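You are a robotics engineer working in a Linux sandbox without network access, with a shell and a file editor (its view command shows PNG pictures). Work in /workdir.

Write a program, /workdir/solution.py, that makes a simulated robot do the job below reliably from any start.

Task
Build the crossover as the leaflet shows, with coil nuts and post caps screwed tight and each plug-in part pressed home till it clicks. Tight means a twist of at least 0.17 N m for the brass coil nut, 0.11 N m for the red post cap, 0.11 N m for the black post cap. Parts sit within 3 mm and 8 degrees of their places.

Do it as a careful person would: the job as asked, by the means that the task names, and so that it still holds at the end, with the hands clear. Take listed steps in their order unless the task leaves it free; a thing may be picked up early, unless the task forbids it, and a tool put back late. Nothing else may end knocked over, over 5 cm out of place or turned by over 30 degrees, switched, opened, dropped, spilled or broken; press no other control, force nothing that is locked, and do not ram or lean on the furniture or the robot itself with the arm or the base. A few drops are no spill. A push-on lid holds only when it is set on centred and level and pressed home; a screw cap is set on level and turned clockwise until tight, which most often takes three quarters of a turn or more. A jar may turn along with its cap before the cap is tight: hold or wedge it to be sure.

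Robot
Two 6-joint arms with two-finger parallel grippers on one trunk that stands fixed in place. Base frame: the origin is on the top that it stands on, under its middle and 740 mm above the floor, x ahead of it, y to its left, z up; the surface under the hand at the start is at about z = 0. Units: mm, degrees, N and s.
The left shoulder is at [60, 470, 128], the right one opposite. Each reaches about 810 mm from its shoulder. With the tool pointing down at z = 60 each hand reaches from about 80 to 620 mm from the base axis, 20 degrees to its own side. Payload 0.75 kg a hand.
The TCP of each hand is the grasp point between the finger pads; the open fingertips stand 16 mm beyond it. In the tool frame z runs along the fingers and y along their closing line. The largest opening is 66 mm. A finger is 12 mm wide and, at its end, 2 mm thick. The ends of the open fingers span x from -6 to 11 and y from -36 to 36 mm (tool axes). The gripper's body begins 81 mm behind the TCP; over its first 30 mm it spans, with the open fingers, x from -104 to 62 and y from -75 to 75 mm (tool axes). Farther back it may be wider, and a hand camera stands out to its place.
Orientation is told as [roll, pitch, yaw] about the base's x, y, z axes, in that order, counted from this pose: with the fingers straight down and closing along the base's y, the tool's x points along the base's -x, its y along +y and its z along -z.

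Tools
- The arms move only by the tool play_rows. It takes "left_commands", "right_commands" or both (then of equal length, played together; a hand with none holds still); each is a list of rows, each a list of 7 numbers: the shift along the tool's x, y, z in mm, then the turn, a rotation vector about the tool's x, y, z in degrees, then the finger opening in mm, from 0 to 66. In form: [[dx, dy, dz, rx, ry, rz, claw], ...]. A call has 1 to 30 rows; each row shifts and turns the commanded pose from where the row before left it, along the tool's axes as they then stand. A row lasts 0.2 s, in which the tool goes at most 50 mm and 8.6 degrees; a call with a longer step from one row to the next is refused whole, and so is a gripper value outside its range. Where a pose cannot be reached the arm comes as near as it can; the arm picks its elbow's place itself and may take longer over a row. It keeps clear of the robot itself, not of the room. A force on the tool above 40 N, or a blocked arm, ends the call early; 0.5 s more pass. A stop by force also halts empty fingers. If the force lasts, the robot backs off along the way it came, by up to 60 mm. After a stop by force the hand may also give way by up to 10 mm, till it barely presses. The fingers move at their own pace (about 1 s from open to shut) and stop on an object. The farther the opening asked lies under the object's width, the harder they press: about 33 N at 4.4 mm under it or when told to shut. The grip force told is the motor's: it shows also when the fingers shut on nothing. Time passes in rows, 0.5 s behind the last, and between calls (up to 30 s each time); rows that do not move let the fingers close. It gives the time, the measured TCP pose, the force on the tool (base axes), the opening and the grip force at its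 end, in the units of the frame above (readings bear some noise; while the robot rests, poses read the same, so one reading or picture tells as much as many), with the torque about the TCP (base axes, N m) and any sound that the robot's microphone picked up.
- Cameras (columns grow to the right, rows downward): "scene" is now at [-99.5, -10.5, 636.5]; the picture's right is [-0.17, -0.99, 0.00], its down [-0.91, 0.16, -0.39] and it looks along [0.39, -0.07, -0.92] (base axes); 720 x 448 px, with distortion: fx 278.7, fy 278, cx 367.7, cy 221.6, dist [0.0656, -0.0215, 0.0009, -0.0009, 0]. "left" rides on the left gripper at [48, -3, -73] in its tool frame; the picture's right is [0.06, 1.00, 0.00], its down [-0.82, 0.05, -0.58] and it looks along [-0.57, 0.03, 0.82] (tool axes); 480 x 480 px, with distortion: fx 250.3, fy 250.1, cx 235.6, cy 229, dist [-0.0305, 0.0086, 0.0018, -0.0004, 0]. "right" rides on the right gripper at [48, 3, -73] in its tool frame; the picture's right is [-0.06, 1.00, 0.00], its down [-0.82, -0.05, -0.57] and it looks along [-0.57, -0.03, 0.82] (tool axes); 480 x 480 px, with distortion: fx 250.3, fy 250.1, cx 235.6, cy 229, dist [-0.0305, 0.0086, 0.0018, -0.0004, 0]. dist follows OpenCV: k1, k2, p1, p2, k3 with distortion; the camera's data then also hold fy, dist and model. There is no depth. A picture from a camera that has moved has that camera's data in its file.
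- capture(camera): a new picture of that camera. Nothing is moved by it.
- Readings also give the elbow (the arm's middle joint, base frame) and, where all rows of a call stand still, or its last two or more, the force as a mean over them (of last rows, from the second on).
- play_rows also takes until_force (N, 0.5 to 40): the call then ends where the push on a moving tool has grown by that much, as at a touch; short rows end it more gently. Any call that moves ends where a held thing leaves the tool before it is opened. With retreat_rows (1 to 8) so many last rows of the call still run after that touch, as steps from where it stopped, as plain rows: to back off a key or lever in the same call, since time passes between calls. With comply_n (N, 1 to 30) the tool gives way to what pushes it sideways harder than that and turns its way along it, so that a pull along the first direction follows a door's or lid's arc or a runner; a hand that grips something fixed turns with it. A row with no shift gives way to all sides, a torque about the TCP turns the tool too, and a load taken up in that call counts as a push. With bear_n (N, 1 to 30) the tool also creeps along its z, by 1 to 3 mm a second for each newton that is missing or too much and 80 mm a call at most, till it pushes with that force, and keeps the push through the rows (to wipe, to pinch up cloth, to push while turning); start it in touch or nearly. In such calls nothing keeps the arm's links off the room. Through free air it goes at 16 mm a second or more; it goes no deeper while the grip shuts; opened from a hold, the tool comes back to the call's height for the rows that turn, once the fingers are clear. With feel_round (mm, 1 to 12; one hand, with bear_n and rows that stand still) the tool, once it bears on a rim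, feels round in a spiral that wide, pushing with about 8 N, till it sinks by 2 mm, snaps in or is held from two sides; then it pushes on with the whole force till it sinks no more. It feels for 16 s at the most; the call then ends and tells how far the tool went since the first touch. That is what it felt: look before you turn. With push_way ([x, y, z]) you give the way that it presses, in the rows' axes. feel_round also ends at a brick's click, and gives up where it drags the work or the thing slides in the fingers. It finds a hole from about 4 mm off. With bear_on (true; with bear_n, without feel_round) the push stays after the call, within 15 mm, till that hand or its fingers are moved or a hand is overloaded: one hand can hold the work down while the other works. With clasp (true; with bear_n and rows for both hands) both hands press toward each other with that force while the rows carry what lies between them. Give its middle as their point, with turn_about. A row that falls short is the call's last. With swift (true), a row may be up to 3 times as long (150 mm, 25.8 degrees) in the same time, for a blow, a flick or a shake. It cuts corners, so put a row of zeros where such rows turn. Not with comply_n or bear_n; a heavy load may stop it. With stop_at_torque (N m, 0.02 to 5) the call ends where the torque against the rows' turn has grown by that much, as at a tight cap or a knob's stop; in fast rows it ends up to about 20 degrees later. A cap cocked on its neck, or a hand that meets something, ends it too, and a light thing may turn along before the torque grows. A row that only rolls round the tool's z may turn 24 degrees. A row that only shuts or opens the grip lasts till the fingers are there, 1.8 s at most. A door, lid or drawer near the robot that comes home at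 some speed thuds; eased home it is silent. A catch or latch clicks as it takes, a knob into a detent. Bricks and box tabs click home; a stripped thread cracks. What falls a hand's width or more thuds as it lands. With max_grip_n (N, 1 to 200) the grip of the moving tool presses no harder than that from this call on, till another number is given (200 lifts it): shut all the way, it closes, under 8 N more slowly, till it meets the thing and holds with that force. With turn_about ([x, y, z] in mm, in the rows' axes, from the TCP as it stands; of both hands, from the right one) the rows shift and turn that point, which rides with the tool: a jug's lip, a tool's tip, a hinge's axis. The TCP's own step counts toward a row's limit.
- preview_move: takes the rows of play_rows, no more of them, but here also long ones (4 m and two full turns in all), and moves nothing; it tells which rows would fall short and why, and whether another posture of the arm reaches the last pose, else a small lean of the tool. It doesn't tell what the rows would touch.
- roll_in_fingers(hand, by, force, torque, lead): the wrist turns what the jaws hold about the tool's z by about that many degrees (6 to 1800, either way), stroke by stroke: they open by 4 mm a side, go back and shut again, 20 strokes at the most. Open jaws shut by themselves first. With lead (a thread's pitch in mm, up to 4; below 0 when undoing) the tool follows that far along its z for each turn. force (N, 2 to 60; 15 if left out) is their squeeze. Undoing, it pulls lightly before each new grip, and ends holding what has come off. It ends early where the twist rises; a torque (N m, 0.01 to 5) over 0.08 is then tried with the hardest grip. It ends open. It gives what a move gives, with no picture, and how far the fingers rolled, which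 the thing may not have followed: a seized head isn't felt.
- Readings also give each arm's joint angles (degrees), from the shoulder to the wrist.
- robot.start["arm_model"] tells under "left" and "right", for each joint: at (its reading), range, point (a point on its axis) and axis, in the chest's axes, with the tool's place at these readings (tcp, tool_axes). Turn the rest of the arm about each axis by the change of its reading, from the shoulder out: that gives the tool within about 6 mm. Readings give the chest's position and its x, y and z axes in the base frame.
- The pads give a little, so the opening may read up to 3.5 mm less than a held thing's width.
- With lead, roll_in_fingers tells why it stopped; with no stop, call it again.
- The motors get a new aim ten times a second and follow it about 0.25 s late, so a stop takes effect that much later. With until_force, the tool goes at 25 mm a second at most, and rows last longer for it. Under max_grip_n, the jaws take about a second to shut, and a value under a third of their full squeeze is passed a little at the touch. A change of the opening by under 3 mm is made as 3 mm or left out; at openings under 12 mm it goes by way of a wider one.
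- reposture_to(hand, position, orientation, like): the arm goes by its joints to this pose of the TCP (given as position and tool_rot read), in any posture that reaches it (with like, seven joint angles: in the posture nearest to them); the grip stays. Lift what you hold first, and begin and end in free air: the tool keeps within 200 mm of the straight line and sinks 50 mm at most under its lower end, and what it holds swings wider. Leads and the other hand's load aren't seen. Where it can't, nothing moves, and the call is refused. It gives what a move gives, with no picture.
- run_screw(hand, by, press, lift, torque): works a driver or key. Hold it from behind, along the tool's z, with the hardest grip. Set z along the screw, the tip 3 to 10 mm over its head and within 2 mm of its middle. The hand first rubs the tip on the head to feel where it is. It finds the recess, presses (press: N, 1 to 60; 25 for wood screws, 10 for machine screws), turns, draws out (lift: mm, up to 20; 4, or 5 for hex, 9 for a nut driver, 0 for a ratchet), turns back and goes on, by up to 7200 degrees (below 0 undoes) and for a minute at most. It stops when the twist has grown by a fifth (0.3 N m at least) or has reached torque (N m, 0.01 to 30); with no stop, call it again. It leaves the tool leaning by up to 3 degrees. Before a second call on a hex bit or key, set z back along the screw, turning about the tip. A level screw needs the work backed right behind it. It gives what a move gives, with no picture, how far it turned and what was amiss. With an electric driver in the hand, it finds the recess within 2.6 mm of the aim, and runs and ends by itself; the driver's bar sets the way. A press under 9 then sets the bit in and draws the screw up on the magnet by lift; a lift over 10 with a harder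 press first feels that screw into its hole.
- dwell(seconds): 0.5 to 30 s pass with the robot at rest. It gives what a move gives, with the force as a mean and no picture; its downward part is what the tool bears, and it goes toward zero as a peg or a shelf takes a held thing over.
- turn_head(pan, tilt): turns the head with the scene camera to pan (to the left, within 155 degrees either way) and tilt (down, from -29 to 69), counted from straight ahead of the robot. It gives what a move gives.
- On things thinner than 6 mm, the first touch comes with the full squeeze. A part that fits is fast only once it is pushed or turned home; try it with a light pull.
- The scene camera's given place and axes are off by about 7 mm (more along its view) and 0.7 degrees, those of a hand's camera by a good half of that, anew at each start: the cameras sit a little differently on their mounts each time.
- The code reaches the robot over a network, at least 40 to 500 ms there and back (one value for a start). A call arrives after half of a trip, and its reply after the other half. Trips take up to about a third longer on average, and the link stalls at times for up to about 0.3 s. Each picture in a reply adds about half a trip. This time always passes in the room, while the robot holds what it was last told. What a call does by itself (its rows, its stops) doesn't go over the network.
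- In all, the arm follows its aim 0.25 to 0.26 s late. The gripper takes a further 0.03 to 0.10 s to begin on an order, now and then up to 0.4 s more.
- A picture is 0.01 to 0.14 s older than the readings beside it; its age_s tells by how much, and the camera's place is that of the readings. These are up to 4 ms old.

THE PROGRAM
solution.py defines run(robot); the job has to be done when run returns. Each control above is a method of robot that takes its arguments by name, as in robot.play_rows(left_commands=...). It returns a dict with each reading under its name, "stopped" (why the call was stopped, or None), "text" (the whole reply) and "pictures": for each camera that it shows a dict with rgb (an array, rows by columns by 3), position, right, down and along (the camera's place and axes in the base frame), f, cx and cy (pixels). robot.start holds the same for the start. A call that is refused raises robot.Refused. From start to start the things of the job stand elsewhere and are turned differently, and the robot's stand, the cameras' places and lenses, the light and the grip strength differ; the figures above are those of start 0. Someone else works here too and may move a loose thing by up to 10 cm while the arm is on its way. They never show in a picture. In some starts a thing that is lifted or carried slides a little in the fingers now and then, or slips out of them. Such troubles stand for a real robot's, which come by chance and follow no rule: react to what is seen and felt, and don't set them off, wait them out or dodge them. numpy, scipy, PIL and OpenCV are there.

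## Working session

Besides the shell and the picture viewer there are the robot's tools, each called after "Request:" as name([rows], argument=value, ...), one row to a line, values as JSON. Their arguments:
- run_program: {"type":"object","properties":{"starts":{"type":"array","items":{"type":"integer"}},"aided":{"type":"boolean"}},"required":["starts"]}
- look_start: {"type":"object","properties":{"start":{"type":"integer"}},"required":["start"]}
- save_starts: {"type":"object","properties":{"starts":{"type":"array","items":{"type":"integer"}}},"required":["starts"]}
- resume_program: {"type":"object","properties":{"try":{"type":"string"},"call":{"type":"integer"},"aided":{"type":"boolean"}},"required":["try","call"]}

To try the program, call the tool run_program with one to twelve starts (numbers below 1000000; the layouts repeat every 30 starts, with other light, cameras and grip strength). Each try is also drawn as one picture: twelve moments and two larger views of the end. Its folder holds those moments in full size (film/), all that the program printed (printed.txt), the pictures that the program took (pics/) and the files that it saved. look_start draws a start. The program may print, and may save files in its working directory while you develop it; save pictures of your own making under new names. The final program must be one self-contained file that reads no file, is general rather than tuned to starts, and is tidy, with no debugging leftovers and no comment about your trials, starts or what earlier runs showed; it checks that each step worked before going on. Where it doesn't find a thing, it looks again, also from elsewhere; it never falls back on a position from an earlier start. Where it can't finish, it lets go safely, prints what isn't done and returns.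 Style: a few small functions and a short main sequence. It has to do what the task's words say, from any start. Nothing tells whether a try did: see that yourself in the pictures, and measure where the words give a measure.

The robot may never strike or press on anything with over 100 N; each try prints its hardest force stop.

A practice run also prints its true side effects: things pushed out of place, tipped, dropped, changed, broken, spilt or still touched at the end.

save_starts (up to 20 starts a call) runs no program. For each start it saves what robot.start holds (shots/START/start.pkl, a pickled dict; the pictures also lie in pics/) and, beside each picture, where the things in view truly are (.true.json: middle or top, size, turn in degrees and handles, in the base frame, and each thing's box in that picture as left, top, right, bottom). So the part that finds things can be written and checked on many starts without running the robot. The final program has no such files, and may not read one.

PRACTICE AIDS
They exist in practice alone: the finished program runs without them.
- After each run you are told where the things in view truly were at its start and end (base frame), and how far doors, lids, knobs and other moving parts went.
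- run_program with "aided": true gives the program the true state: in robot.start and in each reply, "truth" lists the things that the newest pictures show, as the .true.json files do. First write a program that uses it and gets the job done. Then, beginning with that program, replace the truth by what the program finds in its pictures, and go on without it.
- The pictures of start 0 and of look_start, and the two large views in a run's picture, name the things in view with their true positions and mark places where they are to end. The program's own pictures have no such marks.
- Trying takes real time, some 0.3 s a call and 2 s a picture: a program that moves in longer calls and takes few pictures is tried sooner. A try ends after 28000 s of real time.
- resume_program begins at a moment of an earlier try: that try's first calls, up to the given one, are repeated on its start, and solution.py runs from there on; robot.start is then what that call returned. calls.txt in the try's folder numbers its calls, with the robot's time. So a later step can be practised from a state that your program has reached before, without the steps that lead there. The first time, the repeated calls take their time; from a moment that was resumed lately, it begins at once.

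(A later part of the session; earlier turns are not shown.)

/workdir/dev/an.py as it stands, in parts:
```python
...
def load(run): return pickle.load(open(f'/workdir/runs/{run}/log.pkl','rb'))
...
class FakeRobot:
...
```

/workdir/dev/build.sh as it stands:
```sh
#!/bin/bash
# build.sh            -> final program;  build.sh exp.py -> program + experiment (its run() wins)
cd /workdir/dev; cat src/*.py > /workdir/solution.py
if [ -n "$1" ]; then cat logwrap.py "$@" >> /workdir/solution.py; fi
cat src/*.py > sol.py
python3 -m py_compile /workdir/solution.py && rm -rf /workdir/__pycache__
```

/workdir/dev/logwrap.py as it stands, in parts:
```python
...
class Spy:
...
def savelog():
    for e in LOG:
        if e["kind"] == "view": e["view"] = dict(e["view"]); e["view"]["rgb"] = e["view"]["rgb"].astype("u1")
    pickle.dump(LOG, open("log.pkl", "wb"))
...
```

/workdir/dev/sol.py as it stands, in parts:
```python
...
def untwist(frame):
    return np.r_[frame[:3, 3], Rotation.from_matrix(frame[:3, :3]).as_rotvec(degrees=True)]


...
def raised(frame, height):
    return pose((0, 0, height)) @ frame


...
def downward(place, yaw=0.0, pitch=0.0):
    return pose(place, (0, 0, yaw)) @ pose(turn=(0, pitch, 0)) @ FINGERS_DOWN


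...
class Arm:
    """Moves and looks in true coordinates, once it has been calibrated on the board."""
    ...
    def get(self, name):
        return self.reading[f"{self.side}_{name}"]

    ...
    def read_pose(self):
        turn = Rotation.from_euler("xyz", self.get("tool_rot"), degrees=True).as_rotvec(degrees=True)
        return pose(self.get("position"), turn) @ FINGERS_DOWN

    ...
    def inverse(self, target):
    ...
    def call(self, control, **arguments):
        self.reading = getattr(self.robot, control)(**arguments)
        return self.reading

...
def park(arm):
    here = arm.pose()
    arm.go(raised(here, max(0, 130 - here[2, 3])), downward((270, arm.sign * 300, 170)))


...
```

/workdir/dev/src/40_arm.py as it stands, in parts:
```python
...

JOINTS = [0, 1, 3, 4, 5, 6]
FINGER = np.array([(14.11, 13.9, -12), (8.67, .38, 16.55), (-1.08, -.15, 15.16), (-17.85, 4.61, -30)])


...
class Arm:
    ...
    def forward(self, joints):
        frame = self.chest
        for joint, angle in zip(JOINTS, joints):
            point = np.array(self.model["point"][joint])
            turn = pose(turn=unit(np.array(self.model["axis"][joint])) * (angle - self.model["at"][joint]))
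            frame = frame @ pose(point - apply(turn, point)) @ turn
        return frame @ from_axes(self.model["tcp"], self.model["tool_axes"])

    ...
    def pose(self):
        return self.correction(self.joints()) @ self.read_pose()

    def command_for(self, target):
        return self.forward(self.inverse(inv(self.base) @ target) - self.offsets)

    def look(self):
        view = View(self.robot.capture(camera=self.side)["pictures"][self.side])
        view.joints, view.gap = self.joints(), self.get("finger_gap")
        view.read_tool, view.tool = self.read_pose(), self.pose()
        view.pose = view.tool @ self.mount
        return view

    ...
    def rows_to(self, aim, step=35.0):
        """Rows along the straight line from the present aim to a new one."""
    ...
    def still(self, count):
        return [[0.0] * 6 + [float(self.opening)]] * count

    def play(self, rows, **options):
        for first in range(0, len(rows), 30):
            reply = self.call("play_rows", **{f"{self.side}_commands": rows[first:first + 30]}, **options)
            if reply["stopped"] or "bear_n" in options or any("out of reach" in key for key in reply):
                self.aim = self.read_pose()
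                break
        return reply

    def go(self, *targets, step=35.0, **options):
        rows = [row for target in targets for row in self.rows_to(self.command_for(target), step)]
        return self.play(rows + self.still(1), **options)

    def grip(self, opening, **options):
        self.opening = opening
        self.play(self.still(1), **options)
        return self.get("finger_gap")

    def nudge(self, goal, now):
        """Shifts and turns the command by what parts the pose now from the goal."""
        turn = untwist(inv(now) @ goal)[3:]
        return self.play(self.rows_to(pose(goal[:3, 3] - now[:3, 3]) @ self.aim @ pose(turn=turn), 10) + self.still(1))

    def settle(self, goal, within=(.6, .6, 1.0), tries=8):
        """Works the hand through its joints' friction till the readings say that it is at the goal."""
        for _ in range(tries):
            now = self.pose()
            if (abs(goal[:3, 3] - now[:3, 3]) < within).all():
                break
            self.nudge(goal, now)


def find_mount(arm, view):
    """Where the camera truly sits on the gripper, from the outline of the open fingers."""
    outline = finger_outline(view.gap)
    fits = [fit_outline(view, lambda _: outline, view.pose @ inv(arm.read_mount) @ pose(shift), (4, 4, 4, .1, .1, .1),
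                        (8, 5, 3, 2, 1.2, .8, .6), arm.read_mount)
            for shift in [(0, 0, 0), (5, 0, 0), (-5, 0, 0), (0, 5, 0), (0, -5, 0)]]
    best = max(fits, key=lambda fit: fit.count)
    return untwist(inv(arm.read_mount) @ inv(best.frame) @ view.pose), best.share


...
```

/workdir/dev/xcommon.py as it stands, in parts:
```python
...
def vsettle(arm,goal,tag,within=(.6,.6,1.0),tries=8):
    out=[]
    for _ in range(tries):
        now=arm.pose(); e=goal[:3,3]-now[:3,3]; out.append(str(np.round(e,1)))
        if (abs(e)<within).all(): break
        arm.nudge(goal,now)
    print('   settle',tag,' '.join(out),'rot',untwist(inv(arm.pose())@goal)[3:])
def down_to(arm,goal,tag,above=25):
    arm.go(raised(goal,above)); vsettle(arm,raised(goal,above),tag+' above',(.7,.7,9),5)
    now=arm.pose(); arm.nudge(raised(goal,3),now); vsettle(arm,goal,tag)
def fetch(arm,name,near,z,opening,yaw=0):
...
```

```bash
cd /workdir/dev; cat > j1.py <<'E'
from sol import *; from an import *
np.set_printoptions(precision=2, suppress=True, linewidth=200)
for r,n in enumerate((5,)):
  for side in('left','right'):
    a=Arm(FakeRobot(n),side); prev=None; D=[]
    for e in load(f'012_start{n}'):
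        if e.get('side')!=side or 'aim' not in e: continue
        a.reading=e['reply']; q=a.inverse(a.read_pose()); qc=a.inverse(e['aim'])
        if prev is not None: print(side[0],q-prev,q-qc,e['reply']['stopped'],len(e['args'][side+'_commands']),'%.2f'%(e['reply']['clock']-t))
        prev=q; t=e['reply']['clock']
E
python3 j1.py | head -64
```

```text
l [-1.68  0.37  2.22  1.89 -2.23 -3.22] [ 0.14 -0.84 -0.63 -0.07  0.25  0.08] None 3 1.20
l [ 3.02  0.02 -2.86 -4.04  3.54  0.32] [ 0.16 -0.82  0.51 -0.11 -0.21  0.4 ] None 3 1.20
l [-2.87  0.05 -0.18  0.06  0.09  5.31] [ 0.29 -0.76  0.33 -0.05 -0.12 -0.29] None 3 1.10
l [-0.04 -2.39  3.24  3.83  0.03  0.51] [ 0.25  0.84 -0.43 -0.22 -0.09  0.22] None 4 1.40
l [ 2.87 -0.39 -2.82  0.05 -3.94 -5.73] [ 0.12  0.45  0.75 -0.16 -0.02  0.49] None 5 1.60
l [-2.91 -0.15  3.02 -3.69 -0.05 -0.49] [ 0.2   0.31 -0.24  0.14 -0.08 -0.01] None 5 1.50
l [ 2.48  0.02  0.15 -0.07 -0.16  5.5 ] [-0.32  0.33 -0.08  0.07 -0.24 -0.5 ] None 3 1.20
l [-16.41  26.33 -30.     1.97   5.4  -17.64] [ 0.14 -0.57  0.97  0.05 -0.68  0.22] None 6 1.80
l [-1.67 -0.13 -2.22 -1.53 -1.21  2.42] [-0.03  1.3   0.75  0.53  0.11 -0.36] None 4 1.30
l [ 2.72  1.75 -0.09  3.8  -0.26  0.18] [-0.31 -0.95  0.66  0.33 -0.15 -0.18] None 5 1.60
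l [ 0.11 -1.72  2.89 -3.83  0.07 -0.05] [-0.2   1.33 -0.45  0.49 -0.08 -0.23] None 4 1.30
l [-2.69  1.78 -2.81 -0.14  0.01 -0.06] [ 0.11 -0.89  0.74  0.35 -0.07 -0.29] None 4 1.40
l [-0.2   0.2  -0.35  3.79  3.85 -0.1 ] [-0.09 -0.68  0.38  0.14 -0.22 -0.39] None 3 1.20
l [ 0.01 -2.15  3.5   0.15  0.08 -5.76] [-0.08  1.16 -0.11  0.28 -0.14 -0.15] None 3 1.10
l [-0.03 -0.1  -3.37  0.05  0.    5.63] [-0.11  1.07  0.52  0.34 -0.14 -0.53] None 4 1.40
l [37.82  6.4  -6.81 -2.68  0.72 33.84] [ 0.02 -0.81  0.71 -0.36 -0.13  0.13] None 9 2.40
l [-1.33  1.99  0.95 -1.89 -1.58  2.85] [ 0.19 -0.82 -0.34 -0.25  0.29 -0.01] None 4 1.30
l [2.47 0.19 0.24 3.78 3.53 0.08] [-0.34 -0.63 -0.1  -0.47 -0.18  0.07] None 5 1.60
l [-2.52 -1.91  0.05  0.11 -3.93  0.14] [ 0.15  1.46 -0.05 -0.35 -0.11  0.21] None 5 1.80
l [ 2.63  1.79 -0.01 -3.93  3.39 -0.06] [-0.22 -0.75 -0.06 -0.28 -0.72  0.15] None 4 1.40
l [-2.44 -1.67 -3.48 -0.26 -3.14  0.28] [ 0.34  1.58  0.46 -0.54  0.13  0.42] None 7 1.90
l [ 2.52  1.77  3.07  3.83  0.02 -6.11] [-0.14 -0.66 -0.48 -0.71  0.16  0.31] None 7 2.00
l [ 0.18 -1.72 -0.   -3.44  3.73  5.71] [ 0.04  1.63 -0.48 -0.15 -0.11  0.02] None 4 1.40
l [-17.43   7.59 -13.07   1.95   2.2  -18.75] [ 0.22 -0.72  0.69 -0.19 -0.23  0.36] None 5 1.50
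l [-1.61  2.09 -2.13  2.14  1.92 -3.28] [ 0.1  -0.63  0.56 -0.05 -0.3   0.08] None 2 1.00
l [-0.03 -1.64  2.94  0.02  0.2   5.51] [ 0.08  1.73 -0.5  -0.03 -0.11 -0.42] None 3 1.20
l [ 2.79  1.33  0.5  -4.06 -3.87 -5.22] [-0.13 -0.94  0.   -0.09  0.03  0.36] None 5 1.50
l [-2.76  0.49 -0.15  0.18  4.03  5.45] [ 0.12 -0.45 -0.15  0.09  0.06 -0.18] None 4 1.40
l [ 2.73 -1.67 -3.63  3.7  -3.68  0.2 ] [-0.16  1.88  0.23 -0.21  0.38  0.02] None 8 2.20
l [ 0.02  1.53 -0.11  0.09 -0.43 -0.01] [-0.13 -0.59  0.11 -0.12 -0.05  0.01] None 4 1.30
l [-2.77 -1.28  2.76 -0.03  4.09 -5.67] [ 0.09  2.14 -1.12 -0.15  0.04  0.34] None 5 1.60
l [ 13.27  14.11 -27.01  -1.77   9.66  14.53] [-0.33 -0.67  1.01  0.08 -0.53 -0.34] None 5 1.60
l [ 1.71  2.19 -2.37 -2.32  2.09  3.26] [-0.12 -0.47  0.64 -0.24 -0.44 -0.07] None 2 0.90
l [-2.64 -1.03 -0.96 -0.08  0.7  -5.5 ] [ 0.24  2.49 -0.32 -0.32  0.26  0.43] None 5 1.60
l [-0.05  1.26  3.53  0.05 -0.1  -0.08] [ 0.19 -0.25 -0.78 -0.27  0.16  0.34] None 6 1.80
l [ 2.63 -1.62  0.5  -0.03 -0.23 -0.16] [-0.18  2.13 -0.28 -0.29 -0.07  0.18] None 5 1.50
l [-0.01 -0.09 -3.34  3.99  0.05 -0.25] [-0.19  2.04  0.38 -0.3  -0.02 -0.06] None 4 1.40
l [-2.82  1.66  2.93  0.14 -3.74 -0.07] [-0.01 -0.3  -0.69 -0.16  0.23 -0.13] None 7 1.90
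l [ 2.92  0.38 -3.87 -0.13  0.21  6.01] [-0.09  0.09 -0.57 -0.29  0.45 -0.13] None 5 1.60
l [-29.34 -55.16  67.37  -1.23 -10.04 -30.62] [-0.11  0.89 -0.18  0.5  -0.59  0.08] None 12 3.00
r [ 10.88  -0.76  12.54  -0.08 -12.25  11.06] [-0.08  0.09 -0.21  0.15  0.11 -0.04] None 4 64.40
r [-1.03 -1.72  2.16  1.79  1.32 -2.45] [ 0.39  0.38 -0.05 -0.05 -0.57  0.5 ] None 3 1.10
r [ 2.28  2.71 -3.37 -3.5  -3.25 -0.49] [-0.33 -0.91  0.58  0.45  0.18  0.01] None 4 1.40
r [-2.41 -2.81  3.24 -0.46  3.45  5.86] [ 0.26  0.29 -0.18 -0.01 -0.37 -0.13] None 5 1.60
r [-0.16  2.88  0.19  0.07 -3.55 -5.69] [ 0.1  -0.83  0.01  0.06  0.07  0.18] None 3 1.10
r [ 0.08 -2.76 -3.42  3.62  3.51  0.27] [ 0.18  0.41  0.59 -0.32 -0.42  0.45] None 5 1.60
r [-0.09  2.8  -0.13  0.39  0.05  5.32] [ 0.09 -0.79  0.46  0.07 -0.37 -0.23] None 3 1.20
r [ 2.94 -2.6  -0.14 -4.1   0.1  -5.28] [ 0.03  0.61  0.32 -0.04 -0.27  0.5 ] None 3 1.10
r [-16.84  25.73 -26.5    2.31   1.45 -12.9 ] [ 0.09 -0.9   0.85  0.29 -0.62 -0.01] None 6 1.80
r [-1.51 -0.09 -2.26 -1.55 -1.05 -3.01] [ 0.08  1.01  0.59  0.73  0.33 -0.02] None 4 1.40
r [-0.05 -0.01  3.16 -0.31  3.43  5.96] [ 0.03  1.   -0.25  0.42 -0.25 -0.06] None 5 1.50
r [-0.01  2.07  0.31  3.75 -3.78 -0.06] [ 0.02 -0.93  0.06  0.17 -0.03 -0.12] None 4 1.40
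r [ 2.81  0.28  0.07  0.06 -0.14  0.18] [-0.17 -0.65  0.13  0.23 -0.16  0.06] None 3 1.20
r [ 0.06 -0.09 -3.48 -0.03  3.66 -5.59] [-0.11 -0.74  0.65  0.2  -0.5   0.47] None 3 1.10
r [-2.61 -2.1   3.09 -3.69 -3.32 -0.52] [ 0.28  1.16 -0.26  0.52  0.18 -0.06] None 4 1.40
r [ 2.61  1.98 -3.01  3.56  3.2   0.17] [-0.1  -0.86  0.73  0.08 -0.62  0.11] None 4 1.30
r [34.77  4.33 -7.06 -2.39  1.13 39.35] [-0.04 -0.84  0.72 -0.33 -0.2   0.26] None 8 2.20
r [ 1.65  2.36  0.92  1.52  1.87 -2.33] [ 0.11 -0.48 -0.36 -0.8  -0.32  0.93] None 4 1.40
r [-2.78  0.03 -2.85 -3.56  0.09 -0.48] [ 0.33 -0.45  0.79 -0.37 -0.23  0.46] None 5 1.50
r [ 2.65  0.1   2.8  -0.06  0.05  6.03] [-0.03 -0.36 -0.4  -0.43 -0.18  0.48] None 4 1.40
r [ 0.11 -2.51  0.53 -0.14  0.04 -5.79] [ 0.08  1.13  0.12 -0.56 -0.14  0.69] None 4 1.40
r [-2.91  2.24  0.01  0.27  0.14  5.24] [ 0.18 -0.63  0.13 -0.29  0.   -0.07] None 4 1.30
r [ 0.04  0.09  0.03  3.7  -0.06  0.31] [ 0.21 -0.54  0.17 -0.59 -0.06  0.24] None 3 1.20
r [ 2.95 -2.04 -3.82 -3.95  0.12  0.42] [ 0.17  1.42  0.35 -0.54  0.05  0.66] None 6 1.80
```

```bash
cd /workdir/dev; python3 - <<'E'
s=open('src/40_arm.py').read()
a=s.index("    def go(self, *targets"); b=s.index("def find_mount")
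new='''    def go(self, *targets, step=35.0, **options):
        """Moves by what parts the readings from the targets. The command runs ahead by each joint's friction,
        and is taken back at the end so that the arm does not creep on."""
        joints = self.inverse(self.read_pose())
        bias, rows = self.inverse(self.aim) - joints, []
        for target in targets:
            goal = self.inverse(inv(self.base) @ target) - self.offsets
            ahead = bias + FRICTION * np.clip((goal - joints) / .08, -1, 1)
            if abs(goal - joints).max() > .5:
                rows += self.rows_to(self.forward(joints + ahead))
            rows += self.rows_to(self.forward(goal + ahead), step)
            joints = goal
        return self.play(rows + self.still(2) + self.rows_to(self.forward(joints + bias)), **options)

    def grip(self, opening, **options):
        self.opening = opening
        self.play(self.still(1), **options)
        return self.get("finger_gap")

    def settle(self, goal, within=(.4, .4, .8), tries=8):
        for _ in range(tries):
            if (abs(goal[:3, 3] - self.pose()[:3, 3]) < within).all():
                break
            self.go(goal)


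'''
s=s[:a]+new+s[b:]
s=s.replace("JOINTS = [0, 1, 3, 4, 5, 6]\n","JOINTS = [0, 1, 3, 4, 5, 6]\nFRICTION = np.array([.11, .9, .36, .12, .2, .22])\n")
a=s.index("    def command_for"); b=s.index("    def look")
s=s[:a]+s[b:]
open('src/40_arm.py','w').write(s)
s=open('xcommon.py').read()
s=s.replace("arm.nudge(goal,now)","arm.go(goal)").replace("now=arm.pose(); arm.nudge(raised(goal,3),now); vsettle(arm,goal,tag)","arm.go(goal); vsettle(arm,goal,tag)")
open('xcommon.py','w').write(s)
E
cat > e6.py <<'E'
def run(robot):
  robot=Spy(robot)
  try:
    L,R=Arm(robot,'left'),Arm(robot,'right')
    for a,b in((L,R),(R,L)):
        park(b)
        for c in [(220,280,110),(380,250,110),(200,70,110),(330,90,110),(270,-20,120)]:
            g=downward((c[0],a.sign*c[1],c[2])); a.go(g); vsettle(a,g,'far',(.3,.3,.6),6)
            for dz in (-15,-18,-28):
                a.go(raised(g,dz),step=8); vsettle(a,raised(g,dz),'   %d'%dz,(.3,.3,.6),5)
  finally: savelog()
E
./build.sh xcommon.py e6.py
```

```text
(no output)
```

Request:
run_program(starts=[5], aided=true)

```text
start 5: the program ran to its end; ended at 317 s after 208 calls; force stops 0; side effects: none; picture: runs/013_start5/film.png
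truly, at the start (base frame, mm): large coil middle [409.0, 330.0, 18.0], turned -92.0 degrees; small coil middle [406.0, 242.0, 15.0], turned -92.0 degrees; brass coil nut middle [337.0, 331.0, 12.0], turned -92.0 degrees; brass coil nut middle [334.0, 251.0, 12.0], turned -92.0 degrees; blue plug-in capacitor middle [396.0, -282.0, 37.0], turned -85.0 degrees; red capacitor middle [273.0, -292.0, 32.0], turned -85.0 degrees; yellow capacitor middle [334.0, -287.0, 27.0], turned -85.0 degrees; white resistor middle [390.0, -202.0, 25.0], turned -85.0 degrees; green resistor middle [266.0, -212.0, 24.0], turned -85.0 degrees; orange fuse middle [328.0, -207.0, 27.0], turned -85.0 degrees; red post cap middle [274.0, 253.0, 15.0], turned -92.0 degrees; black post cap middle [277.0, 333.0, 15.0], turned -92.0 degrees; grey parts tray middle [331.0, -247.0, 10.0], turned -85.0 degrees; blue parts tray middle [348.0, 290.0, 7.0], turned -92.0 degrees; crossover board middle [340.0, 25.0, 29.0], turned -90.0 degrees; crossover leaflet middle [595.0, 43.0, 133.0], turned -94.0 degrees
truly, at the end (base frame, mm): large coil middle [409.0, 330.0, 18.0], turned -92.0 degrees; small coil middle [406.0, 242.0, 15.0], turned -92.0 degrees; brass coil nut middle [337.0, 331.0, 12.0], turned -92.0 degrees; brass coil nut middle [334.0, 251.0, 12.0], turned -92.0 degrees; blue plug-in capacitor middle [396.0, -282.0, 37.0], turned -85.0 degrees; red post cap middle [274.0, 253.0, 15.0], turned -92.0 degrees; black post cap middle [277.0, 333.0, 15.0], turned -92.0 degrees; crossover board middle [340.0, 25.0, 29.0], turned -90.0 degrees; blue parts tray middle [348.0, 290.0, 7.0], turned -92.0 degrees; grey parts tray middle [331.0, -247.0, 10.0], turned -85.0 degrees; red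 grille cloth middle [436.0, 507.0, 21.0], its own corners [[453.0, 596.0, 1.0], [517.0, 500.0, 1.0], [337.0, 453.0, 1.0], [367.0, 501.0, 37.0]], 23% lying open; crossover leaflet middle [595.0, 43.0, 133.0], turned -94.0 degrees
1 -0.6  0.5] rot [-0.2  0.   0.1]
   settle    -18 [ 0.6  1.1 -1.3] [-0.1  0.   0.3] rot [-0.  -0.  -0.1]
   settle    -28 [ 0.  -1.6 -1.4] [ 0.8 -0.7  4.7] [0.  1.6 4. ] [ 0.5 -0.2  0.7] [-0.5 -0.3 -0.3] rot [-0.  -0.1 -0. ]
   settle far [-0.   1.6 -0.9] [ 0.9 -0.4  3.3] [-0.8  0.5 -1.5] [ 0.3 -0.4  1.2] [ 0.1 -0.6 -1.8] [-0.5  0.5  0.7] rot [-0.   0.1 -0.1]
   settle    -15 [ 0.2 -0.1  1.1] [ 0.   0.  -1.3] [ 0.8 -0.6  0.9] [-0.2 -0.2 -0.5] rot [ 0.1  0.1 -0.1]
   settle    -18 [0.6 0.7 0.6] [-0.4 -0.3 -0.6] [-0.4 -0.2  0.3] [-0.3  0.3 -0.2] [ 0.9 -0.1  0.7] rot [0.1 0.2 0. ]
   settle    -28 [-0.3  0.8  0.6] [-0.4 -1.1 -0.4] [0.4 0.3 0.6] [ 0.4 -0.2  0.3] [ 0.5  0.3 -0.2] rot [-0.2 -0.2 -0.1]
   settle far [ 0.8 -0.5  1.3] [-1.4  0.4  0.1] [0.5 1.7 0.2] [-1.   0.6 -1.3] [ 1.1 -0.1  0.9] [-0.4 -1.1 -1. ] rot [ 0.2 -0.1 -0.4]
   settle    -15 [-0.4  0.5  1. ] [-0.3  0.   0.2] [-0.5  0.3  0.1] [0.3 1.2 1. ] [ 0.1 -1.  -0.3] rot [-0.   0.1 -0.1]
   settle    -18 [-0.1 -0.5 -1.8] [ 0.2 -0.4 -0.7] [ 0.2 -0.3 -0.6] rot [-0.  -0.  -0.1]
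   settle    -28 [0.8 0.2 1.3] [-0.1 -0.5  1. ] [0.1 0.1 0.5] rot [-0.1  0.   0.1]
   settle far [-1.4  1.8 -2. ] [ 0.2 -0.8  1.1] [-0.7  0.   0.7] [0.8 0.3 0.7] [-0.6 -0.4 -0.6] [-0.6 -0.2  0.8] rot [-0.3 -0.   0. ]
   settle    -15 [ 0.2  0.  -0.9] [-0.4 -1.4 -0.1] [1.  1.4 1.5] [-0.3 -1.1 -2. ] [0.  0.3 0.4] rot [0.  0.1 0.1]
   settle    -18 [ 0.3  0.7 -0.1] [-0.2  0.2 -0.2] rot [ 0.  -0.1 -0.1]
   settle    -28 [-0.9 -0.5 -0.6] [-0.9 -0.7  0.5] [0.5 1.3 0.2] [ 0.5 -0.5 -0.2] [0.  0.  0.3] rot [0.  0.1 0.1]
   settle far [ 1.7 -2.  -1.1] [-0.7  0.9  4. ] [0.5 1.9 1.1] [ 0.2 -0.5 -0.1] [ 0.   0.4 -1.1] [-0.5 -0.6 -1.3] rot [ 0.2 -0.   0.2]
   settle    -15 [-0.4  0.5 -1.5] [-0.1  0.2 -0.1] rot [0.1 0.1 0.1]
   settle    -18 [ 0.5  0.7 -0.1] [-0.1 -0.6 -0.1] [-1.   0.1  0.1] [0.3 0.2 0.8] [ 1.4 -1.2 -0.3] rot [-0.1  0.2 -0.3]
   settle    -28 [ 1.1  0.2 -2.4] [-0.5  0.2  0.2] [-1.  -0.6  1.6] [-0.3  0.5  3. ] [-0.2  0.2  0.8] rot [-0.   0.1 -0.1]
   settle far [ 0.2  0.4 -2.8] [-0.4 -1.7 -2.1] [0.7 1.1 7.7] [-0.1 -0.5 -1. ] [-0.5 -0.4  1.3] [-0.1  1.1  0.9] rot [ 0.3  0.1 -0.3]
   settle    -15 [0.1 1.4 1.2] [-0.7  0.2 -0.1] [ 0.5  0.2 -1.3] [ 0.7 -0.3  0.6] [ 0.7 -0.7 -2.4] rot [0.  0.1 0. ]
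   settle    -18 [ 0.   0.  -1.6] [-0.4  0.7  1. ] [ 0.4 -0.5 -2.5] [-0.7  0.4  2.3] [-0.2  0.3 -0.1] rot [0.  0.1 0.1]
   settle    -28 [-0.1 -0.2 -2.7] [-0.9 -0.1  2.5] [ 0.3 -0.3  4.4] [0.2 1.2 3.1] [ 0.4  0.7 -3.6] rot [0.4 0.2 0.2]
```

```bash
cd /workdir; head -20 $(ls -d runs/* | tail -1)/printed.txt
```

```text
   settle far [-0.6  1.7 -3.2] [ 0.  -0.1  2.3] [-0.  -0.6  0.2] [-0.  -0.6  0.2] [ 0.3 -0.3  0.2] [ 0.2 -0.2  0.6] rot [-0.  -0.  -0.2]
   settle    -15 [-0.2  0.5 -0.2] [ 0.6 -0.3  0.8] [-0.1 -0.1  0.1] rot [-0.   0.  -0.1]
   settle    -18 [-1.1  0.9 -0.5] [ 0.   0.1 -1.1] [ 0.4 -0.8  1. ] [ 1.4 -1.3  0.8] [ 0.   0.4 -0.8] rot [-0.1 -0.  -0.1]
   settle    -28 [-1.   0.9 -1.4] [-0.4  0.2  0.2] [-0.3 -0.6  0. ] [0.3 0.5 0.1] [0.3 0.4 0.1] rot [-0.1 -0.1 -0.2]
   settle far [ 0.  -0.6  0.9] [-1.1  0.9  2.9] [ 0.4  0.5 -2.6] [ 0.5 -0.5 -0.6] [ 0.1 -0.8  0.5] [ 0.5 -0.3  0.3] rot [-0.  -0.1  0.1]
   settle    -15 [ 0.  -0.1 -0.3] rot [-0.   0.2 -0.2]
   settle    -18 [-0.2  0.4  1.7] [-1.1 -0.4  1.9] [ 0.5  0.6 -0.7] [-0.3 -0.4 -0.5] [ 0.8  0.6 -0.3] rot [ 0.  -0.   0.1]
   settle    -28 [ 0.3  0.  -0.1] [ 0.3  0.2 -0.1] [ 0.4 -0.9  0.6] [ 0.1  0.1 -0. ] rot [0.  0.  0.1]
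   settle far [-0.1 -1.   0.4] [-0.8  0.9 -1.2] [-1.2 -0.1 -0.8] [ 0.3  0.4 -0.1] [ 0.6 -0.1 -0.2] [ 0.1 -0.6 -0.3] rot [-0.3  0.2 -0. ]
   settle    -15 [ 1.  -1.7  1.7] [-1.  -0.1  0.4] [-0.1  0.3  0.4] [ 0.1 -0.1  0.2] rot [ 0.  -0.1 -0.1]
   settle    -18 [ 0.1 -0.3 -0.2] rot [-0.   0.  -0.1]
   settle    -28 [ 0.2  0.2 -1.2] [ 0.   0.5 -0.5] [ 0.6 -1.2  0.3] [-0.3 -0.1  0.1] [0.1 0.4 0. ] rot [-0.   0.2 -0. ]
   settle far [0.8 1.5 2.5] [-0.5  0.8  2.3] [ 0.7 -0.5  0.5] [ 0.9 -0.8  0. ] [ 0.1  0.1 -0.2] rot [-0.1  0.1  0.1]
   settle    -15 [-0.4  0.2 -4.4] [ 0.  -1.7  1.4] [-0.5  0.9  0.6] [ 0.  -0.2  0.6] rot [-0.  -0.2  0.1]
   settle    -18 [-0.6  1.7 -2. ] [ 0.7 -0.8  2.7] [ 0.9 -0.7 -1. ] [-0.9  0.8 -0.8] [ 0.2 -0.5 -1.1] rot [-0.5  0.1 -0. ]
   settle    -28 [ 0.1 -1.6 -1.1] [ 0.8 -0.7  0.4] [-1.2  0.2  1.3] [0.7 0.9 2.1] [0.2 0.5 1.6] rot [-0.1  0.   0. ]
   settle far [-0.5 -2.3 -1.3] [-0.2  0.4 -1.3] [-1.1  0.9 -1.8] [-0.3  1.5 -0.2] [ 0.4 -0.1  1.9] [ 0.4 -1.2  1.9] rot [-0.2  0.   0. ]
   settle    -15 [ 0.3 -1.1  1. ] [ 0.4  1.3 -1.5] [ 0.3 -2.   0.3] [-0.3  1.4 -1.8] [ 0.1 -0.6  0.5] rot [-0.2  0.   0.1]
   settle    -18 [ 0.6  1.1 -1.3] [-0.1  0.   0.3] rot [-0.  -0.  -0.1]
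   settle    -28 [ 0.  -1.6 -1.4] [ 0.8 -0.7  4.7] [0.  1.6 4. ] [ 0.5 -0.2  0.7] [-0.5 -0.3 -0.3] rot [-0.  -0.1 -0. ]
```

```bash
cd /workdir/dev; cat > e6.py <<'E'
def run(robot):
  robot=Spy(robot)
  try:
    L,R=Arm(robot,'left'),Arm(robot,'right'); park(R)
    L.go(downward((280,100,130))); 
    for j,step in ((0,.03),(2,.04),(4,.05)):
        q=L.inverse(L.aim); q[j]+=1.5; L.play(L.rows_to(L.forward(q))+L.still(3)); q0=L.inverse(L.read_pose()); 
        for k in range(24):
            q[j]+=step; L.play(L.rows_to(L.forward(q))+L.still(2)); print(j,'%.2f'%((k+1)*step),L.inverse(L.read_pose())-q0, L.get('mean force') if 'left_mean force' in L.reading else '')
  finally: savelog()
E
./build.sh xcommon.py e6.py
```

```text
(no output)
```

Request:
run_program(starts=[5], aided=true)

```text
start 5: the program ran to its end; ended at 94 s after 77 calls; force stops 0; side effects: none; picture: runs/014_start5/film.png
truly, at the start (base frame, mm): large coil middle [409.0, 330.0, 18.0], turned -92.0 degrees; small coil middle [406.0, 242.0, 15.0], turned -92.0 degrees; brass coil nut middle [337.0, 331.0, 12.0], turned -92.0 degrees; brass coil nut middle [334.0, 251.0, 12.0], turned -92.0 degrees; blue plug-in capacitor middle [396.0, -282.0, 37.0], turned -85.0 degrees; red capacitor middle [273.0, -292.0, 32.0], turned -85.0 degrees; yellow capacitor middle [334.0, -287.0, 27.0], turned -85.0 degrees; white resistor middle [390.0, -202.0, 25.0], turned -85.0 degrees; green resistor middle [266.0, -212.0, 24.0], turned -85.0 degrees; orange fuse middle [328.0, -207.0, 27.0], turned -85.0 degrees; red post cap middle [274.0, 253.0, 15.0], turned -92.0 degrees; black post cap middle [277.0, 333.0, 15.0], turned -92.0 degrees; grey parts tray middle [331.0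, -247.0, 10.0], turned -85.0 degrees; blue parts tray middle [348.0, 290.0, 7.0], turned -92.0 degrees; crossover board middle [340.0, 25.0, 29.0], turned -90.0 degrees; crossover leaflet middle [595.0, 43.0, 133.0], turned -94.0 degrees
truly, at the end (base frame, mm): large coil middle [409.0, 330.0, 18.0], turned -92.0 degrees; small coil middle [406.0, 242.0, 15.0], turned -92.0 degrees; brass coil nut middle [337.0, 331.0, 12.0], turned -92.0 degrees; brass coil nut middle [334.0, 251.0, 12.0], turned -92.0 degrees; blue plug-in capacitor middle [396.0, -282.0, 37.0], turned -85.0 degrees; red capacitor middle [273.0, -292.0, 32.0], turned -85.0 degrees; yellow capacitor middle [334.0, -287.0, 27.0], turned -85.0 degrees; white resistor middle [390.0, -202.0, 25.0], turned -85.0 degrees; green resistor middle [266.0, -212.0, 24.0], turned -85.0 degrees; orange fuse middle [328.0, -207.0, 27.0], turned -85.0 degrees; red post cap middle [274.0, 253.0, 15.0], turned -92.0 degrees; black post cap middle [277.0, 333.0, 15.0], turned -92.0 degrees; crossover board middle [340.0, 25.0, 29.0], turned -90.0 degrees; grey parts tray middle [331.0, -247.0, 10.0], turned -85.0 degrees; blue parts tray middle [348.0, 290.0, 7.0], turned -92.0 degrees; crossover leaflet middle [595.0, 43.0, 133.0], turned -94.0 degrees
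1.06, -1.73, 0.52]
2 0.44 [ 0.03 -0.16  0.6  -0.02 -0.22  0.04] [0.5, -0.93, -0.17]
2 0.48 [ 0.06 -0.13  0.56 -0.07 -0.12  0.08] [0.45, -0.49, -0.16]
2 0.52 [ 0.06 -0.16  0.63 -0.07 -0.15  0.08] [0.98, -1.83, 0.34]
2 0.56 [ 0.04 -0.18  0.69  0.02 -0.15  0.03] [1.07, -1.63, 0.47]
2 0.60 [ 0.09 -0.15  0.67 -0.03 -0.08 -0.01] [1.34, -2.32, 0.83]
2 0.64 [ 0.08 -0.18  0.76 -0.03 -0.13 -0.01] [1.08, -2.45, 0.58]
2 0.68 [ 0.08 -0.22  0.83 -0.03 -0.17 -0.01] [1.17, -2.17, 0.58]
2 0.72 [ 0.08 -0.18  0.8  -0.09 -0.09  0.  ] [0.89, -1.94, 0.6]
2 0.76 [ 0.05 -0.23  0.97 -0.   -0.16 -0.06] [1.2, -2.96, 0.4]
2 0.80 [ 0.07 -0.23  1.04  0.   -0.24 -0.04] [1.35, -2.43, 0.56]
2 0.84 [ 0.12 -0.26  1.12 -0.09 -0.32  0.04] [1.18, -2.59, 0.86]
2 0.88 [ 0.08 -0.24  1.11  0.09 -0.23  0.05] [-0.14, -0.4, -0.08]
2 0.92 [-0.04 -0.23  1.09  0.18 -0.18 -0.1 ] [0.36, -0.83, -0.07]
2 0.96 [-0.07 -0.25  1.13  0.18 -0.19 -0.13] [0.73, -1.96, 0.41]
4 0.05 [-0.01 -0.02  0.01 -0.    0.01 -0.01] [0.0, -0.27, -0.38]
4 0.10 [ 0.03  0.03 -0.05 -0.05  0.11  0.04] [0.09, -0.05, -0.22]
4 0.15 [ 0.02  0.01 -0.03 -0.05  0.11  0.03] [0.31, -0.03, -0.39]
4 0.20 [ 0.02 -0.01 -0.01 -0.05  0.1   0.03] [1.11, -1.82, 0.74]
4 0.25 [-0.02 -0.    0.03  0.03  0.11 -0.04] [0.81, -2.14, 0.12]
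4 0.30 [-0.01 -0.02  0.12  0.03  0.04 -0.02] [0.42, -0.75, 0.14]
4 0.35 [ 0.   -0.03  0.13  0.04  0.04 -0.01] [0.19, -0.6, 0.31]
4 0.40 [ 0.06 -0.05  0.11 -0.06  0.25  0.17] [0.02, 0.02, -0.18]
4 0.45 [ 0.08 -0.06  0.12 -0.06  0.25  0.18] [0.69, -0.52, 0.07]
4 0.50 [ 0.07 -0.07  0.16 -0.06  0.22  0.17] [0.47, -0.54, 0.1]
4 0.55 [ 0.1  -0.02  0.09 -0.11  0.32  0.22] [0.77, -0.07, -0.17]
4 0.60 [ 0.12 -0.04  0.09 -0.11  0.34  0.23] [0.15, -0.28, -0.24]
4 0.65 [ 0.13 -0.04  0.11 -0.1   0.33  0.24] [0.65, -0.84, -0.34]
4 0.70 [ 0.12 -0.06  0.14 -0.11  0.31  0.24] [0.63, -0.49, -0.05]
4 0.75 [ 0.08 -0.06  0.17 -0.02  0.34  0.17] [1.39, -2.58, 0.8]
4 0.80 [ 0.18 -0.1   0.2  -0.12  0.52  0.29] [0.32, -0.42, -0.51]
4 0.85 [ 0.18 -0.1   0.2  -0.12  0.52  0.29] [-0.05, -0.03, -0.38]
4 0.90 [ 0.19 -0.11  0.2  -0.12  0.53  0.3 ] [0.12, 0.21, -0.42]
4 0.95 [ 0.19 -0.11  0.2  -0.12  0.53  0.3 ] [0.24, 0.24, -0.73]
4 1.00 [ 0.2  -0.14  0.24 -0.12  0.52  0.31] [0.37, -0.6, 0.06]
4 1.05 [ 0.11 -0.11  0.26  0.05  0.57  0.17] [-0.04, -0.11, -0.53]
4 1.10 [ 0.1  -0.11  0.24  0.05  0.59  0.16] [-0.33, -0.42, -0.13]
4 1.15 [ 0.13 -0.08  0.14  0.04  0.89  0.18] [0.18, -0.26, -0.44]
4 1.20 [ 0.13 -0.09  0.12  0.04  0.91  0.18] [-0.47, 0.62, -0.38]
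```

```bash
cd /workdir; head -34 $(ls -d runs/* | tail -1)/printed.txt
```

```text
0 0.03 [ 0.04  0.03 -0.02 -0.05  0.08 -0.05] [0.62, -1.04, 0.17]
0 0.06 [ 0.05  0.01  0.03 -0.05  0.05 -0.04] [0.81, -0.68, 0.2]
0 0.09 [ 0.05 -0.02  0.07 -0.05  0.04 -0.04] [0.67, -1.0, 0.05]
0 0.12 [ 0.11 -0.03  0.3  -0.19 -0.15 -0.14] [1.48, -1.44, 0.4]
0 0.15 [ 0.16  0.01  0.26 -0.25 -0.06 -0.08] [1.07, -2.06, 0.66]
0 0.18 [ 0.13  0.02  0.27 -0.16 -0.03 -0.13] [0.97, -1.78, 0.64]
0 0.21 [ 0.14 -0.01  0.32 -0.16 -0.06 -0.12] [1.23, -1.68, 0.65]
0 0.24 [ 0.23 -0.07  0.43 -0.25 -0.14 -0.01] [1.49, -2.19, 1.01]
0 0.27 [ 0.23 -0.1   0.48 -0.25 -0.17 -0.01] [1.32, -2.07, 0.52]
0 0.30 [ 0.24 -0.12  0.53 -0.25 -0.2  -0.1 ] [1.21, -1.81, 0.69]
0 0.33 [ 0.26 -0.13  0.56 -0.25 -0.21 -0.08] [1.53, -1.75, 0.69]
0 0.36 [ 0.23 -0.12  0.56 -0.16 -0.18 -0.14] [0.56, -1.34, 0.44]
0 0.39 [ 0.33 -0.11  0.59 -0.16 -0.23 -0.13] [1.06, -1.85, 0.44]
0 0.42 [ 0.38 -0.15  0.65 -0.25 -0.3  -0.06] [0.94, -1.41, 0.1]
0 0.45 [ 0.48 -0.17  0.65 -0.25 -0.27 -0.06] [1.2, -1.53, 0.3]
0 0.48 [ 0.49 -0.2   0.69 -0.25 -0.28 -0.05] [0.87, -1.58, 0.07]
0 0.51 [ 0.49 -0.2   0.69 -0.25 -0.28 -0.05] [0.15, -0.63, -0.12]
0 0.54 [ 0.49 -0.2   0.67 -0.25 -0.27 -0.05] [0.3, -0.31, -0.11]
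0 0.57 [ 0.5  -0.21  0.69 -0.25 -0.27 -0.04] [0.81, -2.04, 0.55]
0 0.60 [ 0.53 -0.2   0.71 -0.16 -0.25 -0.33] [0.85, -1.24, 0.36]
0 0.63 [ 0.52 -0.21  0.73 -0.16 -0.26 -0.34] [0.68, -1.47, 0.09]
0 0.66 [ 0.54 -0.21  0.71 -0.16 -0.24 -0.32] [0.31, -0.05, -0.16]
0 0.69 [ 0.53 -0.23  0.73 -0.16 -0.25 -0.33] [0.7, -1.32, -0.06]
0 0.72 [ 0.54 -0.24  0.75 -0.16 -0.25 -0.32] [0.95, -1.54, 0.19]
2 0.04 [ 0.01 -0.05  0.09  0.   -0.04  0.01] [1.08, -1.92, 0.23]
2 0.08 [ 0.02 -0.06  0.14  0.   -0.07  0.02] [1.13, -1.8, 0.02]
2 0.12 [ 0.03 -0.    0.11  0.04  0.03  0.02] [2.02, -2.57, 1.14]
2 0.16 [ 0.03 -0.03  0.19  0.04 -0.02  0.02] [1.85, -2.01, 0.45]
2 0.20 [ 0.04 -0.06  0.26  0.04 -0.05  0.03] [1.14, -2.37, 0.7]
2 0.24 [ 0.04 -0.07  0.3   0.04 -0.1   0.03] [1.45, -2.77, 0.95]
2 0.28 [ 0.05 -0.11  0.4   0.04 -0.16  0.04] [1.33, -2.49, 0.49]
2 0.32 [ 0.07 -0.11  0.49 -0.01 -0.15  0.07] [1.63, -2.59, 0.71]
2 0.36 [ 0.04 -0.1   0.49  0.07 -0.12  0.01] [0.72, -1.82, 0.55]
2 0.40 [ 0.03 -0.14  0.55 -0.02 -0.19  0.03] [1.06, -1.73, 0.52]
```

```bash
cd /workdir/dev; cat > e6.py <<'E'
def fine(a,goal,use=(1,3,4,5),tol=(.07,.09,.09,.3),lead=1.0):
    q=a.inverse(a.read_pose()); here=a.pose()
    f=lambda d: (lambda p: np.r_[p[:3,3]-here[:3,3], untwist(inv(here)@p)[5]])(a.base@a.forward(q+a.offsets+d))
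    J=np.stack([(f(.01*np.eye(6)[j])-f(0*q))/.01 for j in use],1)
    e=np.r_[goal[:3,3]-here[:3,3], untwist(inv(here)@goal)[5]]
    d=np.zeros(6); x=np.linalg.solve(J,e); d[list(use)]=x*(abs(x)>tol)
    qc=a.inverse(a.aim)+d
    a.play(a.rows_to(a.forward(qc+lead*FRICTION*np.sign(d)))+a.still(2)+a.rows_to(a.forward(qc)))
    return d,a.inverse(a.read_pose())-q
def run(robot):
  robot=Spy(robot)
  try:
    L,R=Arm(robot,'left'),Arm(robot,'right')
    for a,b in((L,R),):
        park(b)
        for c in [(220,280,80),(380,250,80),(200,70,90),(330,90,110)]:
            g=downward((c[0],a.sign*c[1],c[2])); a.go(g); a.go(g)
            for dz in (0,-3,-6):
                h=raised(g,dz)
                for k in range(4):
                    e0=h[:3,3]-a.pose()[:3,3]; d,got=fine(a,h); print(dz,'err',e0,'ask',d,'got',got)
            a.call('dwell',seconds=3); print('   after dwell',h[:3,3]-a.pose()[:3,3])
  finally: savelog()
E
./build.sh xcommon.py e6.py
```

```text
(no output)
```

Request:
run_program(starts=[5], aided=true)

```text
start 5: the program ran to its end; ended at 100 s after 61 calls; force stops 0; side effects: none; picture: runs/015_start5/film.png
truly, at the start (base frame, mm): large coil middle [409.0, 330.0, 18.0], turned -92.0 degrees; small coil middle [406.0, 242.0, 15.0], turned -92.0 degrees; brass coil nut middle [337.0, 331.0, 12.0], turned -92.0 degrees; brass coil nut middle [334.0, 251.0, 12.0], turned -92.0 degrees; blue plug-in capacitor middle [396.0, -282.0, 37.0], turned -85.0 degrees; red capacitor middle [273.0, -292.0, 32.0], turned -85.0 degrees; yellow capacitor middle [334.0, -287.0, 27.0], turned -85.0 degrees; white resistor middle [390.0, -202.0, 25.0], turned -85.0 degrees; green resistor middle [266.0, -212.0, 24.0],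 turned -85.0 degrees; orange fuse middle [328.0, -207.0, 27.0], turned -85.0 degrees; red post cap middle [274.0, 253.0, 15.0], turned -92.0 degrees; black post cap middle [277.0, 333.0, 15.0], turned -92.0 degrees; grey parts tray middle [331.0, -247.0, 10.0], turned -85.0 degrees; blue parts tray middle [348.0, 290.0, 7.0], turned -92.0 degrees; crossover board middle [340.0, 25.0, 29.0], turned -90.0 degrees; crossover leaflet middle [595.0, 43.0, 133.0], turned -94.0 degrees
truly, at the end (base frame, mm): large coil middle [409.0, 330.0, 18.0], turned -92.0 degrees; small coil middle [406.0, 242.0, 15.0], turned -92.0 degrees; brass coil nut middle [337.0, 331.0, 12.0], turned -92.0 degrees; brass coil nut middle [334.0, 251.0, 12.0], turned -92.0 degrees; blue plug-in capacitor middle [396.0, -282.0, 37.0], turned -85.0 degrees; red capacitor middle [273.0, -292.0, 32.0], turned -85.0 degrees; yellow capacitor middle [334.0, -287.0, 27.0], turned -85.0 degrees; white resistor middle [390.0, -202.0, 25.0], turned -85.0 degrees; green resistor middle [266.0, -212.0, 24.0], turned -85.0 degrees; orange fuse middle [328.0, -207.0, 27.0], turned -85.0 degrees; red post cap middle [274.0, 253.0, 15.0], turned -92.0 degrees; black post cap middle [277.0, 333.0, 15.0], turned -92.0 degrees; crossover board middle [340.0, 25.0, 29.0], turned -90.0 degrees; grey parts tray middle [331.0, -247.0, 10.0], turned -85.0 degrees; blue parts tray middle [348.0, 290.0, 7.0], turned -92.0 degrees; crossover leaflet middle [595.0, 43.0, 133.0], turned -94.0 degrees
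ask [ 0.   -0.    0.   -0.   -0.16  0.  ] got [ 0.01 -0.05  0.04 -0.16 -0.46 -0.03]
0 err [-0.6  0.7 -0.1] ask [0.   0.   0.   0.1  0.24 0.  ] got [-0.11  0.02 -0.03  0.1   0.36 -0.14]
0 err [-0.7 -0.5 -0.1] ask [ 0.    0.    0.    0.25 -0.    0.  ] got [ 0.01  0.02 -0.09 -0.04  0.17  0.02]
-3 err [-0.7 -0.6 -3.4] ask [ 0.    0.46  0.    0.26 -0.18  0.  ] got [ 0.01  0.27 -0.01  0.57  0.04 -0.1 ]
-3 err [ 1.2 -0.2 -1.5] ask [ 0.    0.2   0.   -0.33 -0.21  0.  ] got [-0.03  0.36 -0.08 -0.13 -0.54 -0.09]
-3 err [-0.1  1.5  0.8] ask [ 0.   -0.11  0.   -0.13  0.44  0.  ] got [ 0.02 -0.01 -0.02 -0.18  0.5   0.08]
-3 err [ 0.  -0.2  0.6] ask [ 0.   -0.08  0.    0.   -0.    0.  ] got [-0.03 -0.03  0.   -0.04  0.12 -0.02]
-6 err [-0.2 -0.7 -2.6] ask [ 0.    0.35  0.    0.13 -0.24  0.  ] got [ 0.01  0.02  0.09 -0.06 -0.55  0.03]
-6 err [-0.8  0.6 -2. ] ask [0.   0.27 0.   0.17 0.18 0.  ] got [-0.04  0.48 -0.06  0.18  0.6  -0.11]
-6 err [ 0.2 -1.3  1.2] ask [ 0.   -0.17  0.    0.   -0.33  0.  ] got [ 0.03 -0.09  0.01  0.02 -0.55  0.12]
-6 err [-0.2  0.6  0.6] ask [ 0.   -0.08  0.   -0.    0.2   0.  ] got [ 0.02 -0.03  0.01  0.07  0.15 -0.01]
   after dwell [0.6 0.1 0.6]
0 err [-0.1  0.7  1.5] ask [ 0.   -0.18  0.   -0.1   0.2   0.  ] got [-0.   -0.   -0.06 -0.02 -0.08  0.  ]
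0 err [-0.5  1.1  1.2] ask [ 0.   -0.15  0.   -0.    0.35  0.  ] got [ 0.12 -0.08  0.05 -0.11  0.69  0.14]
0 err [ 1.5 -0.7  0.8] ask [ 0.   -0.1   0.   -0.24 -0.4   0.  ] got [ 0.01  0.   -0.04 -0.18 -0.57 -0.05]
0 err [-0.2  0.8  0.6] ask [ 0.   -0.07  0.   -0.    0.23  0.  ] got [-0.02 -0.03  0.01  0.    0.02 -0.02]
-3 err [-0.3  0.6 -2.6] ask [ 0.    0.32  0.   -0.    0.16  0.  ] got [ 0.   -0.01  0.04 -0.05  0.55  0.01]
-3 err [ 0.8 -1.2 -2.5] ask [ 0.    0.31  0.    0.   -0.44  0.  ] got [ 0.02 -0.    0.02  0.   -0.88  0.02]
-3 err [-0.8  1.3 -2.4] ask [ 0.    0.29  0.   -0.    0.41  0.  ] got [ 0.01  0.19  0.03 -0.02  0.5   0.01]
-3 err [ 0.3 -0.3 -0.7] ask [ 0.    0.09  0.   -0.   -0.13  0.  ] got [-0.01  0.26 -0.04  0.02 -0.08 -0.01]
-6 err [ 0.1  0.  -1.8] ask [ 0.    0.22  0.   -0.   -0.    0.  ] got [-0.03  0.33  0.04  0.07  0.05 -0.05]
-6 err [ 0.4 -0.4  1.1] ask [ 0.   -0.14  0.   -0.   -0.14  0.  ] got [ 0.13 -0.04  0.12 -0.13 -0.42  0.07]
-6 err [0.4 0.7 1.4] ask [ 0.   -0.17  0.   -0.22  0.12  0.35] got [ 0.01 -0.01 -0.06 -0.14  0.46  0.64]
-6 err [ 0.8 -0.6  1. ] ask [ 0.   -0.12  0.   -0.09 -0.26 -0.  ] got [-0.02 -0.07  0.05 -0.14 -0.32  0.02]
   after dwell [-0.3 -0.3  0.2]
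```

```bash
cd /workdir; head -26 $(ls -d runs/* | tail -1)/printed.txt
```

```text
0 err [ 0.9 -1.   1.5] ask [ 0.   -0.35  0.   -0.   -0.3   0.  ] got [-0.01 -0.48  0.04  0.01 -0.34 -0.02]
0 err [ 0.   0.  -0.4] ask [ 0.    0.09  0.    0.   -0.    0.  ] got [ 0.05  0.06  0.01 -0.08  0.01  0.09]
0 err [ 0.1 -0.1 -0.1] ask [ 0.  0.  0. -0. -0.  0.] got [-0.01 -0.01  0.01  0.    0.   -0.02]
0 err [ 0.1 -0.2 -0.1] ask [ 0.  0.  0.  0. -0.  0.] got [ 0.02 -0.01  0.01 -0.    0.    0.02]
-3 err [ 0.2 -0.2 -3.1] ask [ 0.    0.72  0.   -0.   -0.25  0.  ] got [-0.02  0.73  0.01  0.03 -0.46 -0.03]
-3 err [-0.4  0.5  0.1] ask [ 0.   -0.    0.   -0.    0.19  0.  ] got [ 0.02 -0.03  0.05 -0.   -0.02  0.02]
-3 err [-0.2  0.4  0.2] ask [ 0.   -0.    0.   -0.    0.14  0.  ] got [-0.06 -0.04 -0.    0.04  0.47 -0.08]
-3 err [ 0.7 -0.9  0. ] ask [ 0.   -0.    0.    0.   -0.33  0.  ] got [ 0.06  0.03  0.01  0.04 -0.54  0.04]
-6 err [-0.2  0.7 -2.8] ask [ 0.    0.64  0.   -0.1   0.    0.  ] got [-0.11  1.09  0.02  0.05  0.24 -0.14]
-6 err [ 0.8 -1.   2. ] ask [ 0.   -0.47  0.    0.   -0.24  0.  ] got [ 0.12 -0.88 -0.09 -0.11 -0.16  0.18]
-6 err [-0.3  0.6 -2.2] ask [ 0.    0.51  0.   -0.    0.    0.  ] got [-0.04  0.6   0.02  0.05 -0.06 -0.08]
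-6 err [0.  0.2 0.5] ask [ 0.   -0.11  0.   -0.    0.    0.  ] got [ 0.1  -0.38 -0.01 -0.04 -0.03  0.12]
   after dwell [ 0.1  0.6 -1. ]
0 err [-0.5 -0.1  1.5] ask [ 0.   -0.22  0.    0.12  0.16 -0.35] got [-0.04 -0.25  0.    0.18  0.14 -0.52]
0 err [-0.1  0.  -0.2] ask [0. 0. 0. 0. 0. 0.] got [ 0.   -0.   -0.06  0.    0.06  0.  ]
0 err [-0.2  0.1 -0.5] ask [0.   0.07 0.   0.   0.   0.  ] got [ 0.02 -0.02 -0.01 -0.    0.03  0.02]
0 err [-0.1  0.2 -0.7] ask [ 0.   0.1  0.  -0.   0.   0. ] got [-0.13  0.12 -0.04  0.06  0.01 -0.16]
-3 err [-0.6 -0.3 -3.1] ask [ 0.    0.46  0.    0.19 -0.    0.  ] got [ 0.04  0.22  0.01  0.22 -0.11  0.05]
-3 err [-0.2  0.6 -1.6] ask [ 0.    0.24  0.   -0.12  0.    0.  ] got [ 0.06  0.29  0.02 -0.21 -0.06  0.25]
-3 err [-0.2  0.3  0.5] ask [ 0.   -0.07  0.   -0.    0.11 -0.  ] got [-0.   -0.03  0.02  0.    0.01 -0.  ]
-3 err [-0.1  0.2  0.4] ask [ 0. -0.  0. -0.  0. -0.] got [ 0.01 -0.01  0.03  0.   -0.02  0.01]
-6 err [ 0.   0.2 -2.5] ask [ 0.    0.37  0.   -0.   -0.   -0.  ] got [ 0.    0.3  -0.03  0.07  0.17  0.07]
-6 err [ 0.7  0.  -0.6] ask [ 0.    0.09  0.   -0.13 -0.19 -0.  ] got [-0.    0.19  0.03 -0.25 -0.18 -0.19]
-6 err [ 0.  -0.5  0.8] ask [ 0.   -0.12  0.    0.13 -0.    0.  ] got [ 0.01 -0.01 -0.08  0.09  0.03  0.07]
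-6 err [-0.1  0.   0.4] ask [ 0. -0.  0.  0.  0. -0.] got [-0.01 -0.05  0.06 -0.   -0.   -0.01]
   after dwell [ 0.3 -0.2  0.2]
```

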